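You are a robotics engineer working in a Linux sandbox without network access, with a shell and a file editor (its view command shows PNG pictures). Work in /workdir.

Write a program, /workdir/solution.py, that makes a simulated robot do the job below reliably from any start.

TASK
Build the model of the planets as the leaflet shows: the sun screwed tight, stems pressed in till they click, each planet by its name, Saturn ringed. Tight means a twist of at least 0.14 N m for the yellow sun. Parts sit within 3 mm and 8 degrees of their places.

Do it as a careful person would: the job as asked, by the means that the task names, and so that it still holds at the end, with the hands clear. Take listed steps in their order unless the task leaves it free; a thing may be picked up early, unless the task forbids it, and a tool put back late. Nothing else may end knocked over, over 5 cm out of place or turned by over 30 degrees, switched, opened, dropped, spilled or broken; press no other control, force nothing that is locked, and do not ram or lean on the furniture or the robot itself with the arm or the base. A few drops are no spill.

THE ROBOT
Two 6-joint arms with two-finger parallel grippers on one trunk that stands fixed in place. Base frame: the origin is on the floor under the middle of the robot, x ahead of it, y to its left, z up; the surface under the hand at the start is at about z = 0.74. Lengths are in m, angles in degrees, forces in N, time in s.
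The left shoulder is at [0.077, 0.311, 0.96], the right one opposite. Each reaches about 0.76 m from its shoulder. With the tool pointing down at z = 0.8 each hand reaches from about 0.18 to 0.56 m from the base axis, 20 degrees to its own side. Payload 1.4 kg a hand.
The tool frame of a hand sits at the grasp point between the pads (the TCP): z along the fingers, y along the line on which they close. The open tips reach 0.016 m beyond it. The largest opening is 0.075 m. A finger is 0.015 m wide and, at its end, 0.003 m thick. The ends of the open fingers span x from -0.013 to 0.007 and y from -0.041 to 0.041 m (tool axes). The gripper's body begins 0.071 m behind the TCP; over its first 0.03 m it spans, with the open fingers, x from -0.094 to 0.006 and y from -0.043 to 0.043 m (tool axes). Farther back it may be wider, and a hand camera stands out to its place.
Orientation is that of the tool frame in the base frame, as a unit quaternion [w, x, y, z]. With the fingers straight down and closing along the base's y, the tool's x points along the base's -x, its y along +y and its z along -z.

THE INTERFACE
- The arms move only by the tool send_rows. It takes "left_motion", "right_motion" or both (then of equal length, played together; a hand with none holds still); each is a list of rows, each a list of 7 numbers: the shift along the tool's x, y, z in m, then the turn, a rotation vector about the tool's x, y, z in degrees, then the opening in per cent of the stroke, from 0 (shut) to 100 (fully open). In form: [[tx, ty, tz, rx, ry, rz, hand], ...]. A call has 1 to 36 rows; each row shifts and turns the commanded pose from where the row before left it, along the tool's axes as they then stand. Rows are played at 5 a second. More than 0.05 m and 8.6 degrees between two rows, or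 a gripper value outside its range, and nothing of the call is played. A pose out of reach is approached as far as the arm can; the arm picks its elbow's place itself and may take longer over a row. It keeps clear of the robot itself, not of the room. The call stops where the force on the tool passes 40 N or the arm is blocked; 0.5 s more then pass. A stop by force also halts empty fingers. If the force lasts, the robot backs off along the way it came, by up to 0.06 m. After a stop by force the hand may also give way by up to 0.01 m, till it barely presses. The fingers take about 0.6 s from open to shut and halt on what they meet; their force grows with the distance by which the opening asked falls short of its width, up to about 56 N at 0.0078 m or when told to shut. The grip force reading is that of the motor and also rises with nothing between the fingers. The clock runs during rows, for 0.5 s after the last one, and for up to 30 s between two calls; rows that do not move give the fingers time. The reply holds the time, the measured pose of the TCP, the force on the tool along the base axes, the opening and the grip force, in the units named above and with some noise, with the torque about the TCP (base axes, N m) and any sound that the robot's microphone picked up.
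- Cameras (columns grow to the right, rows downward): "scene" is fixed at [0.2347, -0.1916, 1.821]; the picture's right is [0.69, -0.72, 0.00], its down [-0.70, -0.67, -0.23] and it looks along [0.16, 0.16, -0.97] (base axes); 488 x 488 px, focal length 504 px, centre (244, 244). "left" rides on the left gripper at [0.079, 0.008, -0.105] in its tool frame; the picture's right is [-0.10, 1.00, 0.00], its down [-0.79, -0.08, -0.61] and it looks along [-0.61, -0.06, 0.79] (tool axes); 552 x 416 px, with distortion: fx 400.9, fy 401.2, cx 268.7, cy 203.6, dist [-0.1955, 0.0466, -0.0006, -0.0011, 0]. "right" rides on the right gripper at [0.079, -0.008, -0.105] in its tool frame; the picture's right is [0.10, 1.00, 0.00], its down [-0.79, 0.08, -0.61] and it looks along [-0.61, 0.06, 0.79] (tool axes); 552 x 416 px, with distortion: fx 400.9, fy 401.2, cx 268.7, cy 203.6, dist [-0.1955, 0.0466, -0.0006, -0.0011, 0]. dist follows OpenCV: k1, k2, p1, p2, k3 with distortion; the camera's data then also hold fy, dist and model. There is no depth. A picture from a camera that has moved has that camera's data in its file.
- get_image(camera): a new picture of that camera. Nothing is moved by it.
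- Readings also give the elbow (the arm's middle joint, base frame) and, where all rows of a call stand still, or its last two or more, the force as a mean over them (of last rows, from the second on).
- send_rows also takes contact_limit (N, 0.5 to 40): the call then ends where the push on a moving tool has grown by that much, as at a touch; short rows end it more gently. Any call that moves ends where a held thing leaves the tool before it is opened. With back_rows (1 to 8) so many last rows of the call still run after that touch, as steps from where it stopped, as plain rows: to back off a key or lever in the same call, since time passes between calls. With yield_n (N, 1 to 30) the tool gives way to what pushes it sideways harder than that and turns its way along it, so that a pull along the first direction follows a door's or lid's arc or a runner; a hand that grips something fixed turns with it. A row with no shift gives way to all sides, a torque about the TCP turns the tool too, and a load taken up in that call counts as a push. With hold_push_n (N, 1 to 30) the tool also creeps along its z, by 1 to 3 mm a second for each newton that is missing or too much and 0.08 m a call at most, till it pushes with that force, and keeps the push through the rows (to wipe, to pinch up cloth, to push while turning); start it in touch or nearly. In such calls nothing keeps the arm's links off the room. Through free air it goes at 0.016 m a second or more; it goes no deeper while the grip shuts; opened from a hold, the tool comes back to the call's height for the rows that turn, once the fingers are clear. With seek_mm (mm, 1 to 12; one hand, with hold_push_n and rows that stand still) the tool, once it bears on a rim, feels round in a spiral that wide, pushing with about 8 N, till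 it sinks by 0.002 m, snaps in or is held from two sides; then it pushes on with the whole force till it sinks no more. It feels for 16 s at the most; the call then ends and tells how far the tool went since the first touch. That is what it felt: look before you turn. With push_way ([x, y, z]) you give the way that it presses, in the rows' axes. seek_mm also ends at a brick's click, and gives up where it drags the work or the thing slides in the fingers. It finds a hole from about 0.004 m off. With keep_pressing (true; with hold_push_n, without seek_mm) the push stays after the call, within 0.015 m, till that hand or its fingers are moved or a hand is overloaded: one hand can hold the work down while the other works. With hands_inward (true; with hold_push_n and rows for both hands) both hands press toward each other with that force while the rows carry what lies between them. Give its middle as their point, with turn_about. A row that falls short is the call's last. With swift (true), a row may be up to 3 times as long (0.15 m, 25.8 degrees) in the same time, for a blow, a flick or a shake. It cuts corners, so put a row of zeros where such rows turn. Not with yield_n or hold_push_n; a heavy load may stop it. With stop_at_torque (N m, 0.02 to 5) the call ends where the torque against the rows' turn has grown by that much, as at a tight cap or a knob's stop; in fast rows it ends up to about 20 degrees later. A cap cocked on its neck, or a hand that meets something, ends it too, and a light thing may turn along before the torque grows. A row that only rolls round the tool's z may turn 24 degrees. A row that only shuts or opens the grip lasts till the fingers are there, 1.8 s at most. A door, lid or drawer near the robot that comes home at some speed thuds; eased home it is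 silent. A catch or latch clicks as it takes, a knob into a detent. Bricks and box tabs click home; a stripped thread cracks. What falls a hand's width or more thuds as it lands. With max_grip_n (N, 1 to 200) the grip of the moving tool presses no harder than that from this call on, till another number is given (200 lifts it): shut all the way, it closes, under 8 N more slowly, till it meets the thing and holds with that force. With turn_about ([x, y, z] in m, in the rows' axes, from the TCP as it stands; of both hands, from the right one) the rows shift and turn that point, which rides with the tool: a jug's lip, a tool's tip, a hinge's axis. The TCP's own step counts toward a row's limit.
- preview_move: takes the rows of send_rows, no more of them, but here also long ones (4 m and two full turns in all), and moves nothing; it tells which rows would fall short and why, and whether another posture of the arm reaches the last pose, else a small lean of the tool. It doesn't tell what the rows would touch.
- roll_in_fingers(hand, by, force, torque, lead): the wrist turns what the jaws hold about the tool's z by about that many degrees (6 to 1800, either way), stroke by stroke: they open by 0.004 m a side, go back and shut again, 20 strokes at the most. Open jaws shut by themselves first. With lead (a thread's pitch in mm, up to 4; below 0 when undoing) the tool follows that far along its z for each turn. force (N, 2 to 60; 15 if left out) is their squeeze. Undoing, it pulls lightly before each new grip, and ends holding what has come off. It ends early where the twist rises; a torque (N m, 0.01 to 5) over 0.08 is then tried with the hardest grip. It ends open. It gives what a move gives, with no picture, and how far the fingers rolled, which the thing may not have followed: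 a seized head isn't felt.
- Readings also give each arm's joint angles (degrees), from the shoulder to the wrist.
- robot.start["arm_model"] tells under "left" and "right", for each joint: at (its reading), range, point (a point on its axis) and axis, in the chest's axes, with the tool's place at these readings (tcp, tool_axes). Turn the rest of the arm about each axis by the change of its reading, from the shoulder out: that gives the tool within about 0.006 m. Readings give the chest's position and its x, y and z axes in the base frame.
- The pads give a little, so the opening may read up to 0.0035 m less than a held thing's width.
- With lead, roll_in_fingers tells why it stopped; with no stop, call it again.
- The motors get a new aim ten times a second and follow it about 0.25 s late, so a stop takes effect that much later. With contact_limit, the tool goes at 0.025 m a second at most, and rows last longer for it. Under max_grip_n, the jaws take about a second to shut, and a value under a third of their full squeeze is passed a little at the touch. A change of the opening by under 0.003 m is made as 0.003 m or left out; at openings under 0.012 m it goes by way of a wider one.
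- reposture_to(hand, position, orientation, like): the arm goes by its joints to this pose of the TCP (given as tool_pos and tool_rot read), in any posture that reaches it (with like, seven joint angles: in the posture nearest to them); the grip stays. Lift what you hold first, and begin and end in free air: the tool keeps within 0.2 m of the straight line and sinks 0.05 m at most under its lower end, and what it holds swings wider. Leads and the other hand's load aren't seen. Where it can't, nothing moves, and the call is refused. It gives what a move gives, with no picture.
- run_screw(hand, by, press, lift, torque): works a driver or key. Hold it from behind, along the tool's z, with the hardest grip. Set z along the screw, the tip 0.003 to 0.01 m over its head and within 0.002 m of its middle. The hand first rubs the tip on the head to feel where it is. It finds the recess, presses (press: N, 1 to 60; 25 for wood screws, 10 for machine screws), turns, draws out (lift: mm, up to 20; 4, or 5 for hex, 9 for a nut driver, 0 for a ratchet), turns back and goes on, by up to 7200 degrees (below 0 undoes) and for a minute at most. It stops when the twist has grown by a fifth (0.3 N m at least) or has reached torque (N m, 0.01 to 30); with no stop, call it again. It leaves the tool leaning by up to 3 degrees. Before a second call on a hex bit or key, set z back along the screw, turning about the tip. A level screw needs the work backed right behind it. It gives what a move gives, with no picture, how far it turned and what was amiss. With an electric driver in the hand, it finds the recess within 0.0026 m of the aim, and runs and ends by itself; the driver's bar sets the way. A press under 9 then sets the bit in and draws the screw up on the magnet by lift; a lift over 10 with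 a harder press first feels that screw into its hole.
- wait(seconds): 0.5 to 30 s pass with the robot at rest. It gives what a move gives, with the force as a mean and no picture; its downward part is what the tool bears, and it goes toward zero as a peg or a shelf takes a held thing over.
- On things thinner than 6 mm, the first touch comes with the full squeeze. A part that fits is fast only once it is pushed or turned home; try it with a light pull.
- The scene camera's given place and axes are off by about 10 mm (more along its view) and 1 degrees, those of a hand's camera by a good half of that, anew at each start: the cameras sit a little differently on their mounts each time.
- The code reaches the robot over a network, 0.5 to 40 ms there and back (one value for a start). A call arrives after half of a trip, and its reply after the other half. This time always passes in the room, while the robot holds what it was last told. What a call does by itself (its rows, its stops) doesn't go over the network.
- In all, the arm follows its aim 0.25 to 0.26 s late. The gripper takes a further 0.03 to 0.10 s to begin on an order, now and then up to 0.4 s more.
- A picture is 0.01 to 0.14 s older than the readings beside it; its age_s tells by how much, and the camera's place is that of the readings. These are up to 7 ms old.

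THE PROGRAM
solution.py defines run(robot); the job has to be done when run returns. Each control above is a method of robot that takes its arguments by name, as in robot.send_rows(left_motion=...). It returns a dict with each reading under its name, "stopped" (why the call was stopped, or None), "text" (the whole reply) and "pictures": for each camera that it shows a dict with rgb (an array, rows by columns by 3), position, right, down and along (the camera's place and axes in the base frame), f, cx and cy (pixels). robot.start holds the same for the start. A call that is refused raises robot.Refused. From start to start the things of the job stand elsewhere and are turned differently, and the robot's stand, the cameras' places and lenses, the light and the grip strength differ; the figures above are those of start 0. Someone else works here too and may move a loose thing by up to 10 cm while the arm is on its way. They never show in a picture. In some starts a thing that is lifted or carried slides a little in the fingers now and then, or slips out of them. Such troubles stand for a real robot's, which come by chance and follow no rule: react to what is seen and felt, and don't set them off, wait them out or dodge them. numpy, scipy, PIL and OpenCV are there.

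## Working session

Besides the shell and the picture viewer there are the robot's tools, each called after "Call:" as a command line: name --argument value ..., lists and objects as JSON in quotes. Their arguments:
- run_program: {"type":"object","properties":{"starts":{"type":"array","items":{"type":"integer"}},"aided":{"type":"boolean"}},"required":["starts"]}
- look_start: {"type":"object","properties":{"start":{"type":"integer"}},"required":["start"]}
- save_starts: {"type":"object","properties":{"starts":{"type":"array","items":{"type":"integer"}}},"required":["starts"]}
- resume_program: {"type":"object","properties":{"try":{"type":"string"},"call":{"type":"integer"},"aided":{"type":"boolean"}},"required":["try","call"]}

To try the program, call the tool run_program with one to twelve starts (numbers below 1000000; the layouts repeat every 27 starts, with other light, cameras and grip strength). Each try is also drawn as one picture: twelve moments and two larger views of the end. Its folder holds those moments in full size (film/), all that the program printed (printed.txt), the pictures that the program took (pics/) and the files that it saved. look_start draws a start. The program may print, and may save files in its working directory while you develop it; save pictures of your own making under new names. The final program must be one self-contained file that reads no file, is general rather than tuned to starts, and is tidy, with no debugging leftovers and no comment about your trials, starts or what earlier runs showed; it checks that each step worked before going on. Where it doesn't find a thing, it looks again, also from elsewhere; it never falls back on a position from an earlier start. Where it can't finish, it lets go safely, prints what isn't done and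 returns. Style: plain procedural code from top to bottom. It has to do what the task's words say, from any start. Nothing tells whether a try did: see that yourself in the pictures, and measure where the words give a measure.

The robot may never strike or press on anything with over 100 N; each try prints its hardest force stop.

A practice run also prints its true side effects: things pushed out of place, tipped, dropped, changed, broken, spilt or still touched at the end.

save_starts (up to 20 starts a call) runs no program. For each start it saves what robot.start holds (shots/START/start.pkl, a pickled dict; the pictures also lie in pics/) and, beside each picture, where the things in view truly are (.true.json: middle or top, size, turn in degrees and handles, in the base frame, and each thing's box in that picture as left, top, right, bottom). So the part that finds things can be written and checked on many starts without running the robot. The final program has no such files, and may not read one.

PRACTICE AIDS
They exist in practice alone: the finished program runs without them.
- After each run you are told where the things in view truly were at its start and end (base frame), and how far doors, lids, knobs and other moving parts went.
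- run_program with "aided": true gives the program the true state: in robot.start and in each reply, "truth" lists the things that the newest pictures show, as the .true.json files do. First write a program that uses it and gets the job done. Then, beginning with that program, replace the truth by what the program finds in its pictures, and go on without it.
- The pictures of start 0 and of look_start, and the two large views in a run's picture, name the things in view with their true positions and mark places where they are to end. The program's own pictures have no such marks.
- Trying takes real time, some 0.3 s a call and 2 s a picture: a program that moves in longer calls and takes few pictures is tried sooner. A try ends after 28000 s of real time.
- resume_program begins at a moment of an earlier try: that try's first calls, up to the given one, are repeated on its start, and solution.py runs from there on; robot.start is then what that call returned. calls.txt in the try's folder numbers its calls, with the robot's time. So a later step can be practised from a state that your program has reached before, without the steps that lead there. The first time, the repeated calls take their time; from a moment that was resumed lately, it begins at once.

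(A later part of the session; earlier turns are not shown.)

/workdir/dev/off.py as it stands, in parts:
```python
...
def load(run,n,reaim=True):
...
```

```bash
cd /workdir/dev && cat m5_grip.py m6_drag.py m6_lying.py m7_build.py m8_begin.py
```

```text
# ------------------------------------------------------------ choosing a pose

PAD_MIDDLE = -0.003
HULL = np.vstack([BODY, CAMERA])


def room_maps(*without):
    """The relief, widened by three margins."""
    heights = relief(without)
    return [cv2.dilate(heights, disc(margin)) for margin in (0.002, 0.008, 0.016)]


def height_over(heights, points):
    return (points[:, 2] - heights[cells_of(points)]).min()


def clearances(tool, gaps, maps):
    """How far the hand could sink from this pose, with narrow margins and with wide ones."""
    tips, hull = place(tool, np.vstack([finger for gap in gaps for finger in fingers(gap)])), place(tool, HULL)
    return [min(height_over(maps[wide], tips), height_over(maps[wide + 1], hull) - 0.003) for wide in (0, 1)]


def best_pose(hand, tools, gaps, maps, target, liked_tilt=14):
    """The cost and the pose of the best of these tool poses that is in reach and touches nothing."""
    options = []
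    for tool in tools:
        room = min(joint_room(hand, tool), joint_room(hand, shifted(tool, 0.03 * UP)))
        if room < -8:
            continue
        narrow, wide = clearances(tool, gaps, maps)
        sight = np.linspace(place(tool, [0.079, 0, -0.105]), target, 40)[:-6]
        if narrow > 0:
            roll = wrap(heading_of(tool) - radial(hand, tool[:3, 3]))
            options.append((0.15 * abs(roll) + 12 * (wide < 0) + 12 * (height_over(maps[1], sight) < 0)
                            + 0.4 * abs(tilt_of(tool) - liked_tilt) + 0.5 * max(25 - room, 0), tool))
    for cost, tool in sorted(options, key=lambda option: option[0]):
        if reachable(hand, tool, 4) and reachable(hand, shifted(tool, 0.03 * UP), 2):
            return cost, tool
    return np.inf, None


def all_round(hand, point, tilt, held):
    return [tool_pose(point, radial(hand, point) + roll, tilt, held) for roll in range(-110, 111, 10)]


def grip_of(part, tilt):
    """The height on the part at which the fingers take it, and that point in the tool frame."""
    if part.kind in STEM_BODY:
        return STEM_BODY[part.kind] - 0.009, np.array([PAD_MIDDLE, 0, 0.009])
    sink = 0.0055 if part.kind == 'ring' else min(-part.shape.bottom - 0.003, 0.012)
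    beyond_middle = (sink - 0.008 * np.sin(np.radians(abs(tilt)))) / np.cos(np.radians(tilt))
    return 0.0, np.array([PAD_MIDDLE, 0, 0.016 - np.clip(beyond_middle, 0.003, 0.010)])


def gaps_for(part):
    """The fingers' gap when they hold this part, and when they pass it."""
    return 2 * part.shape.radius, min(2 * part.shape.radius + 0.014, STROKE)


def plan_transfer(part, seat, without=()):
    """The hand and the pose with which to take an upright part so that it can be set on `seat`."""
    take_maps, set_maps = room_maps(part), room_maps(part, *without)
    for hand in sorted(HANDS, key=lambda hand: norm((part.frame[:3, 3] - shoulder(hand))[:2])):
        plans = []
        for tilt in range(0, 46, 5):
            height, held = grip_of(part, tilt)
            here, there = place(part.frame, height * UP), seat + height * UP
            cost, tool = best_pose(hand, all_round(hand, here, tilt, held), gaps_for(part), take_maps, here)
            if tool is not None:
                cost += best_pose(hand, all_round(hand, there, tilt, held), gaps_for(part), set_maps, seat)[0]
                plans.append((cost, tool))
        cost, tool = min(plans, key=lambda plan: plan[0], default=(np.inf, None))
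        if cost < np.inf:
            return hand, tool
    raise Failed(f'no hand can bring the {part.kind} part to its place')


# --------------------------------------------------------- taking and holding

def carry(hand):
    """Move the held part's pose along with the tool."""
    part, tool = S.held[hand], tool_now(hand)
    way = tool @ inverse(part.carrier)
    turn = np.kron(np.eye(2), way[:3, :3])
    part.frame, part.doubt, part.carrier = way @ part.frame, turn @ part.doubt @ turn.T, tool
    return part


def play_in_fingers(hand, turn, shift):
    """The covariance of a slip: turns about the tool's axes and shifts along them."""
    axes = np.kron(np.eye(2), tool_now(hand)[:3, :3])
    return axes @ spread_of(turn, shift) @ axes.T


def check_hold(hand):
    part = carry(hand)
    if gap_now(hand) < 2 * part.shape.radius - 0.009:
        raise Slipped(f'the {part.kind} part slipped out of the fingers')
    return part


def watch(hand):
    """A new view, from which the held part's pose in the fingers is brought up to date."""
    view = look(hand)
    part = check_hold(hand)
    part.doubt = part.doubt + play_in_fingers(hand, 0.001, 0.0001)
    if not track(view, part):
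        doubt = part.doubt
        part.doubt = doubt + play_in_fingers(hand, (0.01, 0.1, 0.01), (0.001, 0.0003, 0.001)) + spread_of(0, (0, 0, 0.004))
        if not track(view, part):
            part.doubt = doubt
    return view


def relax(hand):
    """Take back the push that the command has built up."""
    follow(hand, [reading(hand)], 0.01, rest=1)


def come_to(hand, part, tool, opening, heights):
    """Bring the open fingers down to `tool`, which is kept in its place on the part as
    views on the way show it. False if they don't show it."""
    offset, seen = tool[:3, 3] - middle_of(part), 0
    S.opening[hand] = opening
    travel(hand, shifted(tool, heights[0] * UP))
    for height in heights[1:] + (0,):
        seen += track(look(hand), part)
        if not seen:
            return False
        tool = pose(tool[:3, :3], middle_of(part) + offset)
        if not move(hand, shifted(tool, height * UP), 0.008):
            return False
        settle(hand, shifted(tool, height * UP), 0.0004 if height == 0 else 0.002)
    return True


def close_on(hand, part, force, width=None):
    """Shut the fingers on the part; False if they don't meet it."""
    grip(hand, 0, force)
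    send(hand, [np.zeros(6)] * 2)
    if abs(gap_now(hand) + 0.001 - (width or 2 * part.shape.radius)) > 0.004:
        return False
    part.state, part.carrier, S.held[hand] = 'held', tool_now(hand), part
    across = part.carrier[:3, 1]
    part.frame = shifted(part.frame, across * (across @ (part.carrier[:3, 3] - middle_of(part))))
    part.doubt = part.doubt + play_in_fingers(hand, 0.01, (0.0003, 0.0005, 0.0003))
    return True


def let_go(hand, width=None):
    """Open the fingers just clear of the part."""
    part = carry(hand)
    part.state, part.seen_from, S.held[hand] = 'loose', None, None
    part.doubt = part.doubt + spread_of(0.02, 0.001)
    grip(hand, (width or 2 * part.shape.radius) + 0.014)
    return part


def rise(hand, height):
    """Go straight up, as far as the reach allows."""
    tool = tool_now(hand)
    while height > 0.01 and not reachable(hand, shifted(tool, height * UP), 0.5):
        height -= 0.005
    return move(hand, shifted(tool, height * UP), 0.008)


# -------------------------------------------------------------------- fitting

def tool_over(hand, point, heading=None):
    """The tool pose that holds its part upright at this point."""
    part, tool = carry(hand), tool_now(hand)
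    tool = axis_pose(point, UP) @ inverse(axis_pose(part.frame[:3, 3], part.frame[:3, 2])) @ tool
    if heading is not None:
        tool = turned(tool, np.radians(heading - heading_of(tool)) * UP, point)
    return tool


def locate(view, target):
    """Bring the pose of the thing that is to take the held part up to date from this view."""
    seen = target.state == 'placed' and see_board(view)
    if seen:
        pin(target, target.spot)
    return track(view, target) or seen


def bring(hand, target, seat_height):
    """Carry the held part to a place well over its seat on `target`; returns the hand's heading."""
    part, seat = check_hold(hand), target.frame[:3, 3] + seat_height * UP
    tools = [tool_over(hand, seat, radial(hand, seat) + roll) for roll in range(-110, 111, 10)]
    tool = best_pose(hand, tools, gaps_for(part), room_maps(target), seat + part.shape.bottom * UP)[1]
    if tool is None:
        raise Failed(f'the {part.kind} part cannot be brought to its place')
    hang = tool[2, 3] - seat[2] - part.shape.bottom
    travel(hand, shifted(tool, 0.045 * UP), max(TRAVEL_HEIGHT, relief().max() + hang + 0.03))
    return heading_of(tool)


def foot_of(part):
    return place(part.frame, part.shape.bottom * UP)


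def miss_of(hand, target, height):
    """The way from the held part's foot to the point at this height over the target."""
    return target.frame[:3, 3] + height * UP - foot_of(carry(hand))


def at_ease(hand):
    """The command under which the tool stays where it is and presses on nothing."""
    return shifted(S.ease, reading(hand)[:3, 3])


def sight(hand, target):
    """Measure the held part and its target in a new view."""
    if not locate(watch(hand), target):
        raise Failed(f'the place for the {S.held[hand].kind} part is not in sight')


def hover(hand, target, rim):
    """Bring the held part down, upright, till its foot is close over the rim of its seat."""
    for height in (0.022, 0.011):
        sight(hand, target)
        tool = tool_over(hand, target.frame[:3, 3] + (rim + height - S.held[hand].shape.bottom) * UP)
        follow(hand, [read_pose(hand, tool) @ inverse(reading(hand)) @ S.command[hand]], 0.005, rest=1)


def steer(hand, target, rim, offset=0):
    """Lower the foot to the rim in short steps, each of which centres it better, and note
    by how much the command leads the tool in free air."""
    leads, close = [], 0
    for step in range(24):
        if step % 3 == 0:
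            sight(hand, target)
        miss = miss_of(hand, target, rim) + offset
        close += miss[2] > -0.0025
        if not close or not leads:
            leads.append(S.command[hand][:3, 3] - reading(hand)[:3, 3])
        if miss[2] > -0.0003 or close > 5:
            break
        wide = norm(miss[:2]) > 0.0007 - 0.3 * miss[2]
        nudge(hand, np.r_[np.clip(0.6 * miss[:2], -0.003, 0.003), 0 if wide else -0.002])
    S.ease = pose(S.command[hand][:3, :3], np.mean(leads, 0))


def push(hand, base, force, sway=0.0):
    """From the command `base`, press the held part down with this force, and with
    a sideways force that circles and grows to `sway`."""
    foot = base[:3, 3] + foot_of(carry(hand)) - tool_now(hand)[:3, 3]
    steps = np.arange(34 if sway else 1)
    sideways = np.interp(steps, [0, 1, 29, 33], [0, 0.3 * sway, sway, 0])[:, None] * level(36 * steps)
    return follow(hand, [pushing(hand, base, side - force * UP, foot) for side in sideways],
                  0.014 if sway else 0.006, rest=1)


def has_sunk(hand, target, rim, depth):
    sight(hand, target)
    miss = miss_of(hand, target, rim)
    return miss[2] > depth and norm(miss[:2]) < 0.002


def insert(hand, target, rim, depth):
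    """Bring the held part's foot to this depth under the rim of its seat, trying round the seat if need be."""
    S.heard = ''
    hover(hand, target, rim)
    for offset in np.vstack([np.zeros((2, 3)), 0.0015 * level(np.arange(0, 360, 90)),
                             0.003 * level(np.arange(45, 400, 60))]):
        steer(hand, target, rim, offset)
        base = at_ease(hand)
        if norm((miss_of(hand, target, rim) + offset)[:2]) < 0.002:
            for force, sway in ((4, 0), (5, 3)):
                push(hand, base, force, sway)
                if has_sunk(hand, target, rim, depth):
                    return
        follow(hand, [at_ease(hand), shifted(base, 0.011 * UP)], 0.005, rest=1)
    raise Failed(f'the {S.held[hand].kind} part did not go into its place')


def press_home(hand):
    """Press the held part down, harder and harder, till it clicks; False if it doesn't."""
    for force in (4, 5):
        push(hand, at_ease(hand), force)
    base = at_ease(hand)
    for force in range(8, 33, 3):
        if clicked() or not push(hand, base, force):
            break
    follow(hand, [base], 0.006, rest=1)
    return clicked()


def clicked():
    return 'snap' in S.heard or 'click' in S.heard


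# ------------------------------------------------- drawing the board into reach

TRAIL = 0.24


def board_points(posts, yaws, points):
    """Where these points of the board lie for each place of its post and each yaw."""
    along, across = level(yaws)[..., None, :2], level(yaws + 90)[..., None, :2]
    return posts[..., None, :] + (points[:, :1] - POST[0]) * along + points[:, 1:2] * across


def awkwardness(posts, yaws):
    """How badly the holes and the post lie for the two hands."""
    spots = board_points(posts, yaws, np.array(list(HOLES.values()) + [POST[:2]]))
    left, right = [norm(spots - shoulder(hand)[:2]) for hand in HANDS]
    excess = np.concatenate([left[..., :-1] - 0.50, right[..., :-1] - 0.51, 3 * (left[..., -1:] - 0.45),
                             2 * (0.24 - spots[..., 0]), 0.24 - left, 0.24 - right], -1)
    return 100 * norm(np.maximum(excess, 0))


def plan_drag():
    """The next stroke of the best two-legged way for the post, behind which the board
    trails; None where no way is worth it."""
    heights = ground()
    for part in S.parts:
        if part.state != 'placed':
            heights[cells_of(place(part.frame, part.shape.skin))] = CLUTTER_TOP
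    free = np.float32(ndimage.distance_transform_edt(heights < TABLE + 0.002) * CELL)
    sides = np.linspace(-1, 1, 25)
    edge = BOARD_HALF * np.vstack([np.c_[sides, side + 0 * sides] for side in (-1, 1)]
                                  + [np.c_[side + 0 * sides, sides][::2] for side in (-1, 1)])
    post, yaw = place(S.board, POST)[:2], bearing(S.board[:3, 0])
    start_room = free[cells_of(board_points(post, np.array(yaw), edge))].min()
    random, mean, spread = np.random.default_rng(0), np.zeros((2, 2)), 0.12
    for _ in range(4):
        legs = mean + spread * random.normal(size=(1500, 2, 2))
        legs[0] = mean
        posts, yaws, cost = np.tile(post, (len(legs), 1)), np.full(len(legs), yaw), 8 * norm(legs).sum(1)
        for step in np.repeat(np.moveaxis(legs, 1, 0) / 12, 12, 0):
            yaws = yaws - np.degrees((step * level(yaws + 90)[:, :2]).sum(1) / TRAIL)
            posts = posts + step
            room = free[cells_of(board_points(posts, yaws, edge))].min(1)
            cost += 60 * np.maximum(min(start_room + 0.005, 0.02) - room, 0) + 20 * (room < min(start_room, 0.004))
        cost += awkwardness(posts, yaws)
        mean, spread = legs[cost.argmin()], spread / 2.5
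    if cost.min() > awkwardness(post, np.array(yaw)) - 2:
        return None
    stroke = mean[0] if norm(mean[0]) > 0.025 else mean.sum(0)
    return np.r_[stroke * min(1, 0.09 / norm(stroke)), 0]


def drag_post(stroke):
    """Take the post and move it by this stroke."""
    post, held = S.placed['post'], np.array([PAD_MIDDLE, 0, 0.011])
    point, maps = place(post.frame, 0.019 * UP), room_maps(post)
    plans = []
    for hand in HANDS:
        for tilt in range(0, 56, 5):
            tools = [tool for tool in all_round(hand, point, tilt, held)[7:-7]
                     if joint_room(hand, shifted(tool, 1.2 * stroke)) > 5
                     and clearances(shifted(tool, stroke), [0.014], maps)[0] > 0]
            cost, tool = best_pose(hand, tools, (0.014, 0.04), maps, point)
            plans.append((cost + 8 * (hand != S.hand), hand, tool))
    _, hand, tool = min(plans, key=lambda plan: plan[0])
    if tool is None:
        raise Failed('the board lies out of reach')
    use(hand)
    S.hand = hand
    if come_to(hand, post, tool, 0.04, (0.04, 0.015)):
        grip(hand, 0, 25)
        goal = tool_now(hand)[:3, 3] + stroke
        nudge(hand, stroke, 0.008)
        for _ in range(2):
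            nudge(hand, np.clip(goal - tool_now(hand)[:3, 3], -0.025, 0.025), 0.008)
        relax(hand)
        moved = (tool_now(hand)[:3, 3] - goal + stroke) * [1, 1, 0]
        turn = -(moved @ S.board[:3, 1]) / TRAIL
        set_board(shifted(turned(S.board, turn * UP, point), moved))
        grip(hand, 0.04)
    rise(hand, 0.04)
    S.opening[hand] = STROKE
    chart(find_board(hand))


def bring_board_near():
    for _ in range(8):
        stroke = plan_drag()
        if stroke is None:
            return
        drag_post(stroke)


# -------------------------------------------------------------- a lying stem

def tip_hold(tilt):
    """The point of the tool that holds the axis of a lying stem, with the fingertips just off the floor."""
    return np.array([PAD_MIDDLE + 0.00015 * tilt, 0, 0.011 + 0.00009 * abs(tilt)])


def slant_pick(hand, point, heading, maps):
    """The pose that takes a lying stem at this point of its axis, leaning toward its foot; or None."""
    tools = [tool_pose(point, heading, tilt, tip_hold(tilt)) for tilt in (20, 15)]
    return best_pose(hand, tools, (0.012, 0.026), maps, point)[1]


def clear_spot(hand, stem):
    """A place on the bare table where this stem, laid across the arm's way, can be taken from both ends."""
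    maps = room_maps(stem)
    free = ndimage.distance_transform_edt(maps[0] < TABLE + 0.002) * CELL
    spots = [shoulder(hand) * [1, 1, 0] + reach * level(angle) + (TABLE + 0.006) * UP
             for reach in np.arange(0.26, 0.43, 0.02) for angle in range(-70, 71, 5)]
    spots.sort(key=lambda spot: 0.1 * norm(spot - middle_of(stem)) - min(free[cells_of(spot)], 0.08))
    for spot in spots:
        if free[cells_of(spot)] > 0.04 and all(
                slant_pick(hand, spot, radial(hand, spot) + side, maps) is not None for side in (-90, 90)):
            return spot
    raise Failed('there is no clear place for the loose stem')


def lay_out(hand, stem):
    """Move a lying stem to a clear place. It is taken across its body or, by a rim, end to end."""
    middle, maps, plans = middle_of(stem), room_maps(stem), []
    for turn, width in ((0, 0.012), (90, stem.shape.top - stem.shape.bottom)):
        tools = [tool_pose(middle, bearing(stem.frame[:3, 2]) + turn + flip, tilt, tip_hold(tilt))
                 for flip in (0, 180) for tilt in (-10, 0, 10, 20)]
        cost, tool = best_pose(hand, tools, (width, width + 0.012), maps, middle, liked_tilt=0)
        plans.append((cost + 0.3 * turn, turn, width, tool))
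    _, turn, width, tool = min(plans, key=lambda plan: plan[0])
    if tool is None or width > 0.06:
        raise Failed('the loose stem cannot be taken where it lies')
    spot = clear_spot(hand, stem)
    if not (come_to(hand, stem, tool, width + 0.012, (0.05, 0.02)) and close_on(hand, stem, 20, width)):
        raise Slipped('the loose stem was missed')
    rise(hand, 0.03)
    roll = (90 - turn) * np.sign(wrap(heading_of(tool) - radial(hand, middle)))
    tool = tool_pose(spot + 0.001 * UP, radial(hand, spot) + roll, tilt_of(tool), tip_hold(tilt_of(tool)))
    travel(hand, shifted(tool, 0.015 * UP))
    move(hand, tool, 0.004)
    settle(hand, tool, 0.0015, 3)
    let_go(hand, width)
    rise(hand, 0.03)


# ------------------------------------------------------------------- building

def forget(part):
    S.parts = [other for other in S.parts if other is not part]
    S.last_seen[part.kind] = middle_of(part)


def next_part(kind):
    """A part of this kind that is yet to be built in."""
    parts = [part for state in ('racked', 'loose') for part in S.parts if (part.kind, part.state) == (kind, state)]
    return parts[0] if parts else search(kind, S.last_seen[kind])


def fetch(kind, target, seat_height):
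    """Take a part of this kind and carry it to a place over its seat on `target`; returns the hand."""
    for _ in range(4):
        part = next_part(kind)
        hand, tool = plan_transfer(part, target.frame[:3, 3] + seat_height * UP, [target])
        use(hand)
        if come_to(hand, part, tool, gaps_for(part)[1], (0.05, 0.02)) and close_on(hand, part, 200):
            rise(hand, 0.04)
            watch(hand)
            bring(hand, target, seat_height)
            return hand
        grip(hand, gaps_for(part)[1])
        rise(hand, 0.03)
        forget(part)
    raise Failed(f'the {kind} part could not be taken')


def stands_at(hand, part, spot):
    """Whether a new view shows this part at this spot of the board."""
    view = look(hand)
    see_board(view)
    probe = new_part(part.kind, axis_pose(place(S.board, spot), UP), 0.03, 0.0015, 'placed')
    seen = track(view, probe)
    _log('stands', part.kind, seen, _mm(place(inverse(S.board), probe.frame[:3, 3]) - spot), lean_of(probe.frame))
    return seen and norm(probe.frame[:3, 3] - place(S.board, spot)) < 0.003 and lean_of(probe.frame) < 6


def leave(hand, spot):
    """Let go of the held part at this spot of the board, lift the hand and check that the part stays."""
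    part = pin(let_go(hand), spot)
    rise(hand, 0.035)
    stands_at(hand, part, spot)
    return part


def set_stem(name, kind):
    target = pin(new_part('hole', np.eye(4)), hole(name))
    hand = fetch(kind, target, 0)
    insert(hand, target, 0, 0.003)
    if not press_home(hand):
        raise Failed(f'the stem for {name} did not click')
    S.placed[name] = leave(hand, hole(name))


def set_planet(name):
    stem = S.placed[name]
    seat = STEM_BODY[stem.kind] - SHAPES[name].bottom
    hand = fetch(name, stem, seat)
    insert(hand, stem, stem.shape.top, 0.003)
    press_home(hand)
    return leave(hand, stem.spot + seat * UP)


# -------------------------------------------------------------------- the job

def begin(robot):
    S.robot, S.reply, S.heard = robot, robot.start, ''
    S.command = {hand: reading(hand) for hand in HANDS}
    S.opening = {hand: STROKE for hand in HANDS}
    S.held = {hand: None for hand in HANDS}
    S.errors = {hand: np.zeros(len(ERROR_SPREAD)) for hand in HANDS}
    S.mount, S.cast = {}, {}
    for hand in HANDS:
        picture = robot.start['pictures'][hand]
        u, _, v = np.linalg.svd(np.array([picture['right'], picture['down'], picture['along']]).T)
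        S.mount[hand] = inverse(reading(hand)) @ pose(u @ v, picture['position'])
    S.views, S.sightings, S.fingertips, S.epoch = [], [], {}, 0
    S.board, S.tray = flat_pose(0.46, 0.07, 0), None
    S.parts, S.placed = [], {}
    S.bare, S.low = np.zeros(GRID.shape[:2], bool), np.zeros(GRID.shape[:2], bool)
    S.clear_height, S.hand = 0.865, 'left'


def take_stock():
    """Calibrate the hands, find the board and the parts, and map the table."""
    views = {}
    for hand in ('right', 'left'):
        calibrate(hand)
        views[hand] = list(survey(hand))
        S.views += views[hand]
        if hand == 'right':
            park(hand)
    S.placed['post'] = pin(new_part('post', np.eye(4)), POST)
    S.parts.append(S.placed['post'])
    close = find_tray(views['left'])
    for kind in ['sun', 'ring']:
        adopt(close, kind) or adopt(views['left'], kind)
    for kind in ROWS:
        for _ in range(4 - sum(part.kind == kind for part in S.parts)):
            adopt(close + views['left'], kind)
    for kind in HOLES:
        adopt(views['right'], kind)
    for view in S.views + close:
        chart(view)
    S.views.clear()
```

```bash
cd /workdir/dev && cat harness.py xlib.py xlog.py x6.py x10.py x11.py off.py vm.py crop.py
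```

```text
import pickle as _pk, time as _tm
np.set_printoptions(precision=4, suppress=True, linewidth=200)
_look = look
_N = [0]
def look(hand):
    import sys
    v = _look(hand); _N[0] += 1; v.n = _N[0]
    f = sys._getframe(1); who = []
    while f and len(who) < 3 and f.f_code.co_name != 'run': who.append(f.f_code.co_name); f = f.f_back
    v.who = '<'.join(who)
    d = {k: x for k, x in vars(v).items() if k not in ('rgb', 'bright', 'blue', 'root', 'grain', 'tints')}
    d['rgb8'] = _RAW[0]; d['board'] = S.board; d['t'] = S.reply['t']; d['truth'] = _RAW[1]; d['call'] = _CALLS[0]
    d['extra'] = {k: getattr(S, k) for k in ('parts', 'held', 'placed', 'tray', 'cast', 'errors', 'mount') if hasattr(S, k)}
    _pk.dump(d, open(f'v{v.n:03d}.pkl', 'wb'))
    return v
_RAW = [None, None]; _CALLS = [0]
class _Rob:
    def __init__(s, r): s.r = r; s.start = r.start; s.Refused = r.Refused
    def __getattr__(s, k):
        f = getattr(s.r, k)
        def g(**a):
            o = f(**a); _CALLS[0] += 1
            if k == 'get_image': _RAW[0] = o['pictures'][a['camera']]['rgb']
            _RAW[1] = o.get('truth', _RAW[1])
            return o
        return g
def checkpoint(name):
    d = {k: x for k, x in vars(S).items() if k not in ('robot',)}
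    d['views'] = []; d['sightings'] = []; d['fingertips'] = {}; d['reply'] = {k: x for k, x in S.reply.items() if k != 'pictures'}; d['heard'] = ''
    _pk.dump((d, _CALLS[0], _N[0]), open(f'ck_{name}.pkl', 'wb')); print('checkpoint', name, 'call', _CALLS[0], 't', S.reply['t'])
def restore(robot, path):
    d, c, n = _pk.load(open(path, 'rb')); vars(S).update(d); S.robot = robot; _CALLS[0] = c; _N[0] = n

def _mm(v): return str((np.asarray(v) * 1e3).round(1)).replace('  ', ' ')
def _log(*a): print(f"[{S.reply['t']:.0f} c{_CALLS[0]}]", *a)
_track = track
def track(view, part):
    import sys
    f0 = part.frame; r = _track(view, part)
    if sys._getframe(1).f_code.co_name not in ('spot', 'racked_stems', 'hole_is_empty'):
        d = view.tool[:3, :3].T @ (part.frame[:3, 3] - f0[:3, 3])
        _log(f"v{view.n} {part.kind}/{part.state} {'ok' if r else 'FAIL'} q{part.quality:.2f} s{part.in_sight:.2f} at{_mm(part.frame[:3, 3])} d{_mm(d)} lean{lean_of(part.frame):.1f} intool{_mm(place(inverse(view.tool), part.frame[:3, 3]))}")
    return r
_send = send
def send(hand, rows, **o):
    r = _send(hand, rows, **o)
    if not r or set(o) - {'contact_limit'} or 'ound' in S.reply['text'][-300:]:
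        R = S.reply; t = R['text']
        _log(hand[0], {k: v for k, v in o.items() if k != 'push_way'}, 'stop:', R['stopped'], 'F', R[hand + '_ft_force'], 'gap', R[hand + '_finger_gap'], 'tool', _mm(tool_now(hand)[:3, 3]), f"tilt{tilt_of(tool_now(hand)):.1f}", 'cmd-read', _mm(S.command[hand][:3, 3] - reading(hand)[:3, 3]), [k + ':' + str(v) for k, v in R.items() if k not in ('text', 'pictures', 't', 'stopped', 'truth') and not k.startswith(('left', 'right', 'chest'))])
    return r
_travel = travel
def travel(hand, tool, *a):
    import sys
    _travel(hand, tool, *a)
    if sys._getframe(1).f_code.co_name not in ('views_of', 'park'): _log('travel', hand[0], _mm(tool[:3, 3]), f"head{heading_of(tool):.0f} tilt{tilt_of(tool):.0f} room{joint_room(hand, reading(hand)):.0f}")
def inventory():
    _log('board', _mm(S.board[:3, 3]), round(bearing(S.board[:3, 0]), 1), 'parts', ' '.join(f"{p.kind}{(middle_of(p) * 1e3).round().astype(int)}" for p in S.parts))
def fixup():
    S.parts=[p for p in S.parts if not (p.kind in STEM_BODY and p.state=='racked') and p.kind!='post']
    S.placed['post']=pin(new_part('post',np.eye(4)),POST); S.parts.append(S.placed['post'])
    S.tray=flat_pose(.55,.3593,-2.185,RACK_TOP)
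    for k,i in [('long',0),('long',1),('long',2),('long',3),('short',1),('short',2),('short',3)]:
        p=new_part(k,rack_hole(k,i),0.02,0.002,'racked'); p.slot=k,i; S.parts.append(p)
def take1(part,seat,without,force):
    hand,tool=plan_transfer(part,seat,without)
    use(hand)
    ok=come_to(hand,part,tool,gaps_for(part)[1],(0.05,0.02)); _log('come',ok)
    ok=ok and close_on(hand,part,force); _log('close',ok,gap_now(hand))
    rise(hand,0.04); watch(hand)
    return hand
def st(tag,hand,target,h):
    p=carry(hand); R=S.reply; tip=place(p.frame,p.shape.bottom*UP)
    _log(tag,'off',_mm(tip-target.frame[:3,3]-(h+p.shape.bottom)*UP),f'lean{lean_of(p.frame):.1f}','F',R[hand+'_ft_force'],'T',R[hand+'_ft_torque'],'lead',(posture(hand,S.command[hand])[0]-posture(hand,reading(hand))[0]).round(1),R['stopped'] or '',[l for l in R['text'].split('\n') if not l.startswith(('left','right','chest','t:'))])
def servo(hand,target,h,height,n=5,tol=0.0006):
    for k in range(n):
        locate(watch(hand),target); p=carry(hand)
        miss=target.frame[:3,3]+(h+height+p.shape.bottom)*UP-place(p.frame,p.shape.bottom*UP)
        st('servo',hand,target,h)
        if norm(miss[:2])<tol and abs(miss[2])<0.001: return
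        settle(hand,shifted(tool_now(hand),miss),0.0004)
def ramp(hand,target,h,forces,base=None):
    base=S.command[hand] if base is None else base; p=carry(hand); tip=place(p.frame,p.shape.bottom*UP)-tool_now(hand)[:3,3]
    for f in forces:
        follow(hand,[pushing(hand,base,-f*UP,base[:3,3]+tip)],0.003); st(f'push{f}',hand,target,h)
    return base
_nudge=nudge
def nudge(h,shift,*a,**o):
    r=_nudge(h,shift,*a,**o)
    if S.held[h] is not None and hasattr(S,'tgt'): _log('  nudge',_mm(shift),'off',_mm(-miss_of(h,*S.tgt)),'F',S.reply[h+'_ft_force'])
    return r
_insert=insert
def insert(hand,target,rim,depth):
    S.tgt=target,rim; t0=S.reply['t']; _insert(hand,target,rim,depth); _log('IN',S.held[hand].kind,round(S.reply['t']-t0))
_push=push
def push(h,b,f,sway=0):
    r=_push(h,b,f,sway); st(f'push{f}/{sway}',h,S.tgt[0],S.tgt[1]-S.held[h].shape.bottom); return r
_has_sunk=has_sunk
def has_sunk(h,t,r,d):
    x=_has_sunk(h,t,r,d); _log('sunk?',x,_mm(-miss_of(h,t,r))); return x
def sunstate(hand,tag):
    v=look(hand); see_board(v); s=new_part('sun',axis_pose(place(S.board,POST+0.057*UP),UP),0.01,0.003); track(v,s)
    _log(tag,'sun in board',_mm(place(inverse(S.board),s.frame[:3,3])-POST),'board',_mm(S.board[:3,3]),round(bearing(S.board[:3,0]),1),'head',round(heading_of(tool_now(hand))),'tool',_mm(tool_now(hand)[:3,3]-s.frame[:3,3]))
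    return s
def run(robot):
    restore(_Rob(robot),'/workdir/runs/018_start3/ck_end.pkl')
    hand='left'; post=S.placed['post']; c=place(S.board,POST+0.058*UP); r0=radial(hand,c)
    def at(roll): return tool_pose(c,r0+roll,0,[PAD_MIDDLE,0,0.004])
    roll=-90
    for k in range(8):
        follow(hand,[read_pose(hand,at(r)) for r in np.linspace(roll,105,1+int((105-roll)/6.5))],rest=1); settle(hand,at(105),0.001,3)
        s=sunstate(hand,f'stroke{k}'); c=place(S.board,POST+(s.frame[2,3]-S.board[2,3])*UP)
        checkpoint(f's{k}')
        grip(hand,0,6); offs=inverse(reading(hand))@S.command[hand]; bias=S.command[hand][:3,3]-read_pose(hand,at(105))[:3,3]; T=[]
        n=7 if s.frame[2,3]-S.board[2,3]>0.0562 else 21
        for seg in range(n):
            follow(hand,[shifted(read_pose(hand,at(105-210/n*(seg+r))),bias-0.002*UP) for r in np.linspace(0,1,6)[1:]][::1 if n==7 else 2])
            R=S.reply; T.append(f"{R[hand+'_ft_torque'][2]:.2f}/{posture(hand,S.command[hand])[0][5]-posture(hand,reading(hand))[0][5]:.1f}")
            x=[l for l in R['text'].split('\n') if not l.startswith(('left','right','chest','t:'))]
            if x: _log(x)
        _log('T',' '.join(T),'grip',S.reply[hand+'_gripper_force'],gap_now(hand)); roll=-105
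        last=S.reply[hand+'_ft_torque'][2]
        grip(hand,0.072)
        if last>0.17: break
    sunstate(hand,'end'); checkpoint('end')
def run(robot):
    restore(_Rob(robot),'/workdir/runs/023_start3/ck_stemJupiter.pkl')
    for name in ROWS['long']+ROWS['short'][:3]:
        set_planet(name); checkpoint(name)
def run(robot):
    restore(_Rob(robot),'/workdir/runs/023_start3/ck_stemJupiter.pkl')
    hand='left'; stem=[p for p in S.parts if p.kind=='short' and p.state=='loose'][0]
    _log(stem.frame)
    global rise
    _rise=rise
    def rise(h,x):
        r=_rise(h,x); look(h); return r
    lay_out(hand,stem); checkpoint('laid')
    m=middle_of(stem); S.opening[hand]=STROKE; S.clear_height=0.77
    for v in views_of(hand,m,[(0,0,0.2),(0,-15,0.16),(0,0,0.15),(0,20,0.15),(30,0,0.15),(-30,0,0.15),(85,0,0.15),(-85,0,0.15)]):
        track(v,stem)
    checkpoint('seen')
# offline helper: exec all modules, load views
import glob,pickle,json,os,sys,time
for f in sorted(glob.glob('/workdir/dev/m[1-9]*.py')): exec(compile(open(f).read(),f,'exec'))
np.set_printoptions(precision=4,suppress=True,linewidth=200)
class _Fake:
    def get_image(s,camera): return {'pictures':{camera:s.p}}
def load_ck(run,name='cal'):
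    d,c,n=pickle.load(open(f'/workdir/runs/{run}/ck_{name}.pkl','rb')); vars(S).update(d)
def load(run,n,reaim=True):
    d=pickle.load(open(f'/workdir/runs/{run}/v{n:03d}.pkl','rb'))
    S.robot=_Fake(); S.robot.p=dict(rgb=d['rgb8'],f=d['focal'][0],fy=d['focal'][1],cx=d['centre'][0]+.5,cy=d['centre'][1]+.5,dist=d['dist'])
    h=d['hand']; old=getattr(S,'reply',None)
    v=rotvec(d['read'][:3,:3]) if np.trace(d['read'][:3,:3])>-0.99 else cv2.Rodrigues(d['read'][:3,:3])[0].ravel(); a=norm(v)
    S.reply={h+'_tool_rot':[np.cos(a/2),*(np.sin(a/2)*v/a)],h+'_tool_pos':d['read'][:3,3],h+'_finger_gap':d['gap']}
    view=look(h); view.read=d['read']
    if reaim: aim(view)
    else: view.tool,view.camera=d['tool'],d['camera']
    view.d=d; view.n=n
    return view
def count(run): return len(glob.glob(f'/workdir/runs/{run}/v*.pkl'))
def canvas(view,z=2): return cv2.resize(view.d['rgb8'][...,::-1].copy(),None,fx=z,fy=z,interpolation=cv2.INTER_CUBIC)
def dots(im,view,pts,col=(0,0,255),z=2,r=1):
    for p in project(view,np.asarray(pts).reshape(-1,3)): cv2.circle(im,tuple(int(v) for v in ((p+.5)*z-.5)*16),r*12,col,-1,cv2.LINE_AA,4)
def sheet(ims,cols,path='/workdir/tmp/a.png',flip=True):
    ims=[i[::-1,::-1] if flip else i for i in ims]
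    while len(ims)%cols: ims.append(np.zeros_like(ims[0]))
    cv2.imwrite(path,np.vstack([np.hstack(ims[i:i+cols]) for i in range(0,len(ims),cols)]))
def truth(start):
    th={}
    for f in glob.glob(f'/workdir/shots/{start%27}/pics/*.true.json'):
        for t in json.load(open(f))['things']: th[(t['name'],tuple(t['centre']))]=t
    return list(th.values())
RUNS=['009_start3','009_start14','010_start5','010_start16','010_start20','010_start26','010_start13']

def load_old(run):
    "checkpoints made with the older gauge: lift by 4 mm; returns all views"
    load_ck(run)
    for h in HANDS: S.errors[h][8]+=0.004
    S.board=flattened(S.board); S.cast={}; S.parts=[]; S.tray=None
    S.bare,S.low=np.zeros(GRID.shape[:2],bool),np.zeros(GRID.shape[:2],bool)
    vs=[load(run,n) for n in range(1,count(run)+1)]
    for h in HANDS: learn_cast(h,[v for v in vs if v.hand==h][1:9])
    return vs
def showmap(H):
    im=cv2.applyColorMap(np.uint8(np.clip((H-0.738)/0.06,0,1)**.6*255),cv2.COLORMAP_TURBO); return im[::-1,::-1].copy()
import sys,cv2,pickle,numpy as np
# usage: vm.py out cols scale run n1 n2 ...   (montage of pickled views, turned upright)
out,cols,sc,run=sys.argv[1],int(sys.argv[2]),float(sys.argv[3]),sys.argv[4]
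ims=[]
for n in sys.argv[5:]:
    if ':' in n: run,n=n.split(':')
    d=pickle.load(open(f'/workdir/runs/{run}/v{int(n):03d}.pkl','rb'))
    im=d['rgb8'][::-1,::-1,::-1].copy()
    im=cv2.resize(im,(int(552*sc),int(416*sc)),interpolation=cv2.INTER_CUBIC if sc>1 else cv2.INTER_AREA)
    cv2.putText(im,f"{n} {d['hand'][0]} {d['who'][:40]}",(3,14),0,0.45,(0,0,255),1)
    ims.append(im)
while len(ims)%cols: ims.append(np.zeros_like(ims[0]))
cv2.imwrite(out,np.vstack([np.hstack(ims[i:i+cols]) for i in range(0,len(ims),cols)]))
import sys,cv2,pickle,numpy as np
# usage: crop.py out cols size zoom run:n:x:y ...  (x,y in the upright picture)
out,cols,size,z=sys.argv[1],int(sys.argv[2]),int(sys.argv[3]),float(sys.argv[4])
ims=[]
for a in sys.argv[5:]:
    run,n,x,y=a.split(':')
    im=pickle.load(open(f'/workdir/runs/{run}/v{int(n):03d}.pkl','rb'))['rgb8'][::-1,::-1,::-1].copy()
    im=cv2.getRectSubPix(im,(size,size),(float(x),float(y)))
    ims.append(cv2.resize(im,None,fx=z,fy=z,interpolation=cv2.INTER_CUBIC))
while len(ims)%cols: ims.append(np.zeros_like(ims[0]))
cv2.imwrite(out,np.vstack([np.hstack(ims[i:i+cols]) for i in range(0,len(ims),cols)]))
```

View /workdir/start0/pics/000_scene.png

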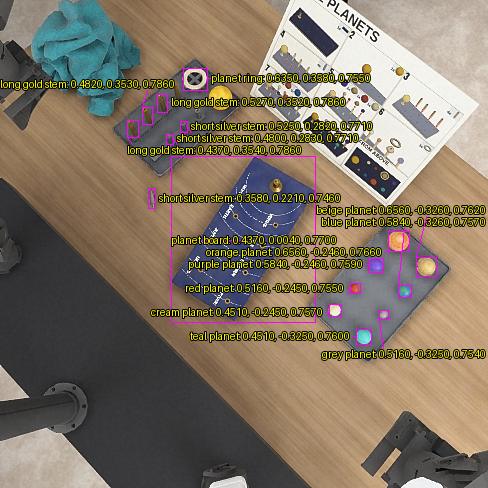

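```bash
cd /workdir && ls runs && ls shots | head -50 && python3 -c "
import json,glob
f=sorted(glob.glob('shots/3/pics/*.true.json'))
print(f)
for t in json.load(open([x for x in f if 'scene' in x][0]))['things']: print(t)
"; nproc; free -g
```

```text
003_start1
004_start0
005_start0
006_start0
007_start12
007_start13
007_start3
007_start8
008_start12
009_start14
009_start3
010_start13
010_start16
010_start20
010_start26
010_start5
011_start3
012_start3
013_start3
014_start3
015_start3
016_start3
017_start3
018_start3
019_start3
020_start3
021_start3
022_start3
023_start3
024_start3
025_start3
0
1
10
11
12
13
14
15
16
17
18
19
2
20
21
22
23
24
25
26
27
28
29
3
30
31
32
33
34
35
36
37
38
39
4
5
6
7
8
9
['shots/3/pics/000_left.true.json', 'shots/3/pics/000_right.true.json', 'shots/3/pics/000_scene.true.json']
{'name': 'planet board', 'centre': [0.515, 0.083, 0.77], 'size': [0.34, 0.16, 0.061], 'yaw': -84.0, 'tilt': 0, 'foot_top_z': [0.74, 0.801], 'box': [167, 260, 335, 343]}
{'name': 'grey planet', 'centre': [0.513, -0.276, 0.754], 'size': [0.019, 0.019, 0.017], 'yaw': -89.0, 'tilt': 0, 'foot_top_z': [0.745, 0.762], 'box': [349, 371, 364, 386]}
{'name': 'cream planet', 'centre': [0.447, -0.197, 0.757], 'size': [0.025, 0.025, 0.023], 'yaw': -89.0, 'tilt': 0, 'foot_top_z': [0.745, 0.768], 'box': [273, 353, 291, 371]}
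{'name': 'blue planet', 'centre': [0.581, -0.274, 0.757], 'size': [0.026, 0.026, 0.024], 'yaw': -89.0, 'tilt': 0, 'foot_top_z': [0.745, 0.769], 'box': [388, 355, 408, 375]}
{'name': 'red planet', 'centre': [0.512, -0.196, 0.755], 'size': [0.021, 0.021, 0.019], 'yaw': -89.0, 'tilt': 0, 'foot_top_z': [0.745, 0.764], 'box': [314, 347, 329, 362]}
{'name': 'orange planet', 'centre': [0.652, -0.193, 0.766], 'size': [0.044, 0.044, 0.043], 'yaw': -89.0, 'tilt': 0, 'foot_top_z': [0.745, 0.788], 'box': [384, 316, 414, 345]}
{'name': 'planet ring', 'centre': [0.632, 0.41, 0.755], 'size': [0.058, 0.058, 0.004], 'yaw': -90.0, 'tilt': 0, 'foot_top_z': [0.753, 0.757], 'box': [222, 252, 236, 259]}
{'name': 'beige planet', 'centre': [0.653, -0.273, 0.762], 'size': [0.042, 0.042, 0.035], 'yaw': -89.0, 'tilt': 0, 'foot_top_z': [0.745, 0.78], 'box': [423, 339, 454, 365]}
{'name': 'teal planet', 'centre': [0.448, -0.277, 0.76], 'size': [0.031, 0.031, 0.03], 'yaw': -89.0, 'tilt': 0, 'foot_top_z': [0.745, 0.775], 'box': [302, 371, 327, 397]}
{'name': 'purple planet', 'centre': [0.58, -0.194, 0.759], 'size': [0.03, 0.03, 0.029], 'yaw': -89.0, 'tilt': 0, 'foot_top_z': [0.745, 0.774], 'box': [350, 333, 371, 353]}
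{'name': 'short silver stem', 'centre': [0.391, 0.317, 0.749], 'size': [0.012, 0.012, 0.048], 'yaw': 156.0, 'tilt': 103, 'foot_top_z': [0.738, 0.761], 'box': [135, 275, 155, 282]}
{'name': 'long gold stem', 'centre': [0.435, 0.4, 0.786], 'size': [0.012, 0.012, 0.078], 'yaw': -90.0, 'tilt': 0, 'foot_top_z': [0.747, 0.825], 'box': [150, 235, 157, 265]}
{'name': 'short silver stem', 'centre': [0.48, 0.33, 0.771], 'size': [0.012, 0.012, 0.048], 'yaw': -90.0, 'tilt': 0, 'foot_top_z': [0.747, 0.795], 'box': [179, 252, 185, 270]}
{'name': 'long gold stem', 'centre': [0.48, 0.4, 0.786], 'size': [0.012, 0.012, 0.078], 'yaw': -90.0, 'tilt': 0, 'foot_top_z': [0.747, 0.825], 'box': [169, 234, 175, 263]}
{'name': 'short silver stem', 'centre': [0.525, 0.33, 0.771], 'size': [0.012, 0.012, 0.048], 'yaw': -90.0, 'tilt': 0, 'foot_top_z': [0.747, 0.795], 'box': [198, 250, 204, 267]}
{'name': 'long gold stem', 'centre': [0.525, 0.4, 0.786], 'size': [0.012, 0.012, 0.078], 'yaw': -90.0, 'tilt': 0, 'foot_top_z': [0.747, 0.825], 'box': [188, 232, 193, 261]}
2
               total        used        free      shared  buff/cache   available
Mem:               3           0           3           0           0           3
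Swap:              0           0           0
```

```bash
cd /workdir/runs && for r in 011_start3 023_start3 024_start3 010_start5 010_start16; do echo $r; ls -la --time-style=full-iso $r | awk '{print $7,$9}' | sort | sed -n '2p;4p;$p'; ls $r/v*.pkl | wc -l; tail -1 $r/calls.txt; done; du -sh /workdir/runs; df -h /workdir | tail -1; cat /tmp/t5.py
```

```text
011_start3
00:00:00.000000000 calls.txt
00:17:19.686494973 ..
21:41:14.178099951 .
53
172 258.7 s get_image
023_start3
00:00:00.000000000 calls.txt
00:17:19.686494973 ..
22:57:57.662294118 .
108
1231 1321.8 s get_image
024_start3
00:00:00.000000000 calls.txt
00:17:19.686494973 ..
23:11:29.418328357 .
55
1374 1530.2 s get_image
010_start5
00:00:00.000000000 calls.txt
00:17:19.686494973 ..
21:11:21.950024358 .
30
65 117.0 s send_rows
010_start16
00:00:00.000000000 calls.txt
00:17:19.686494973 ..
21:11:20.386024292 .
30
60 115.0 s send_rows
1.1G	/workdir/runs
/dev/vda        252G  2.6G   79G   4% /
exec(open('/workdir/dev/off.py').read())
maps=[]
for run in RUNS:
    t0=time.time(); vs=load_old(run); L=vs[9:15]; R=vs[-6:]
    for v in vs[1:]: chart(v)
    t1=time.time()
    survey_views=lambda hand,places: [L[2],L[4],L[5]]
    find_tray(L); t2=time.time()
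    print(run,S.tray[:2,3].round(3),round(bearing(S.tray[:3,0]),1),[(p.slot[0][0],p.slot[1],float(round(p.quality,2))) for p in S.parts],round(t1-t0,1),round(t2-t1,1))
    for kind in sys.argv[2].split(','):
        t0=time.time(); f=[spot(v,kind) for v in L+R]
        print('  ',kind,round(time.time()-t0,1),' '.join(f"{i}:{(middle_of(p)*1e3).round().astype(int)}{p.quality:.2f}".replace('  ',' ')+(f"/{bearing(p.frame[:3,2]):.0f}/{lean_of(p.frame):.0f}" if kind in STEM_BODY else '') for i,p in enumerate(f) if p))
        f=[p for p in f if p]
        if f: S.parts.append(max(f,key=lambda p:p.quality))
    maps.append(showmap(relief()))
    if run==RUNS[int(sys.argv[1])]: break
sheet(maps,2,flip=False)
```

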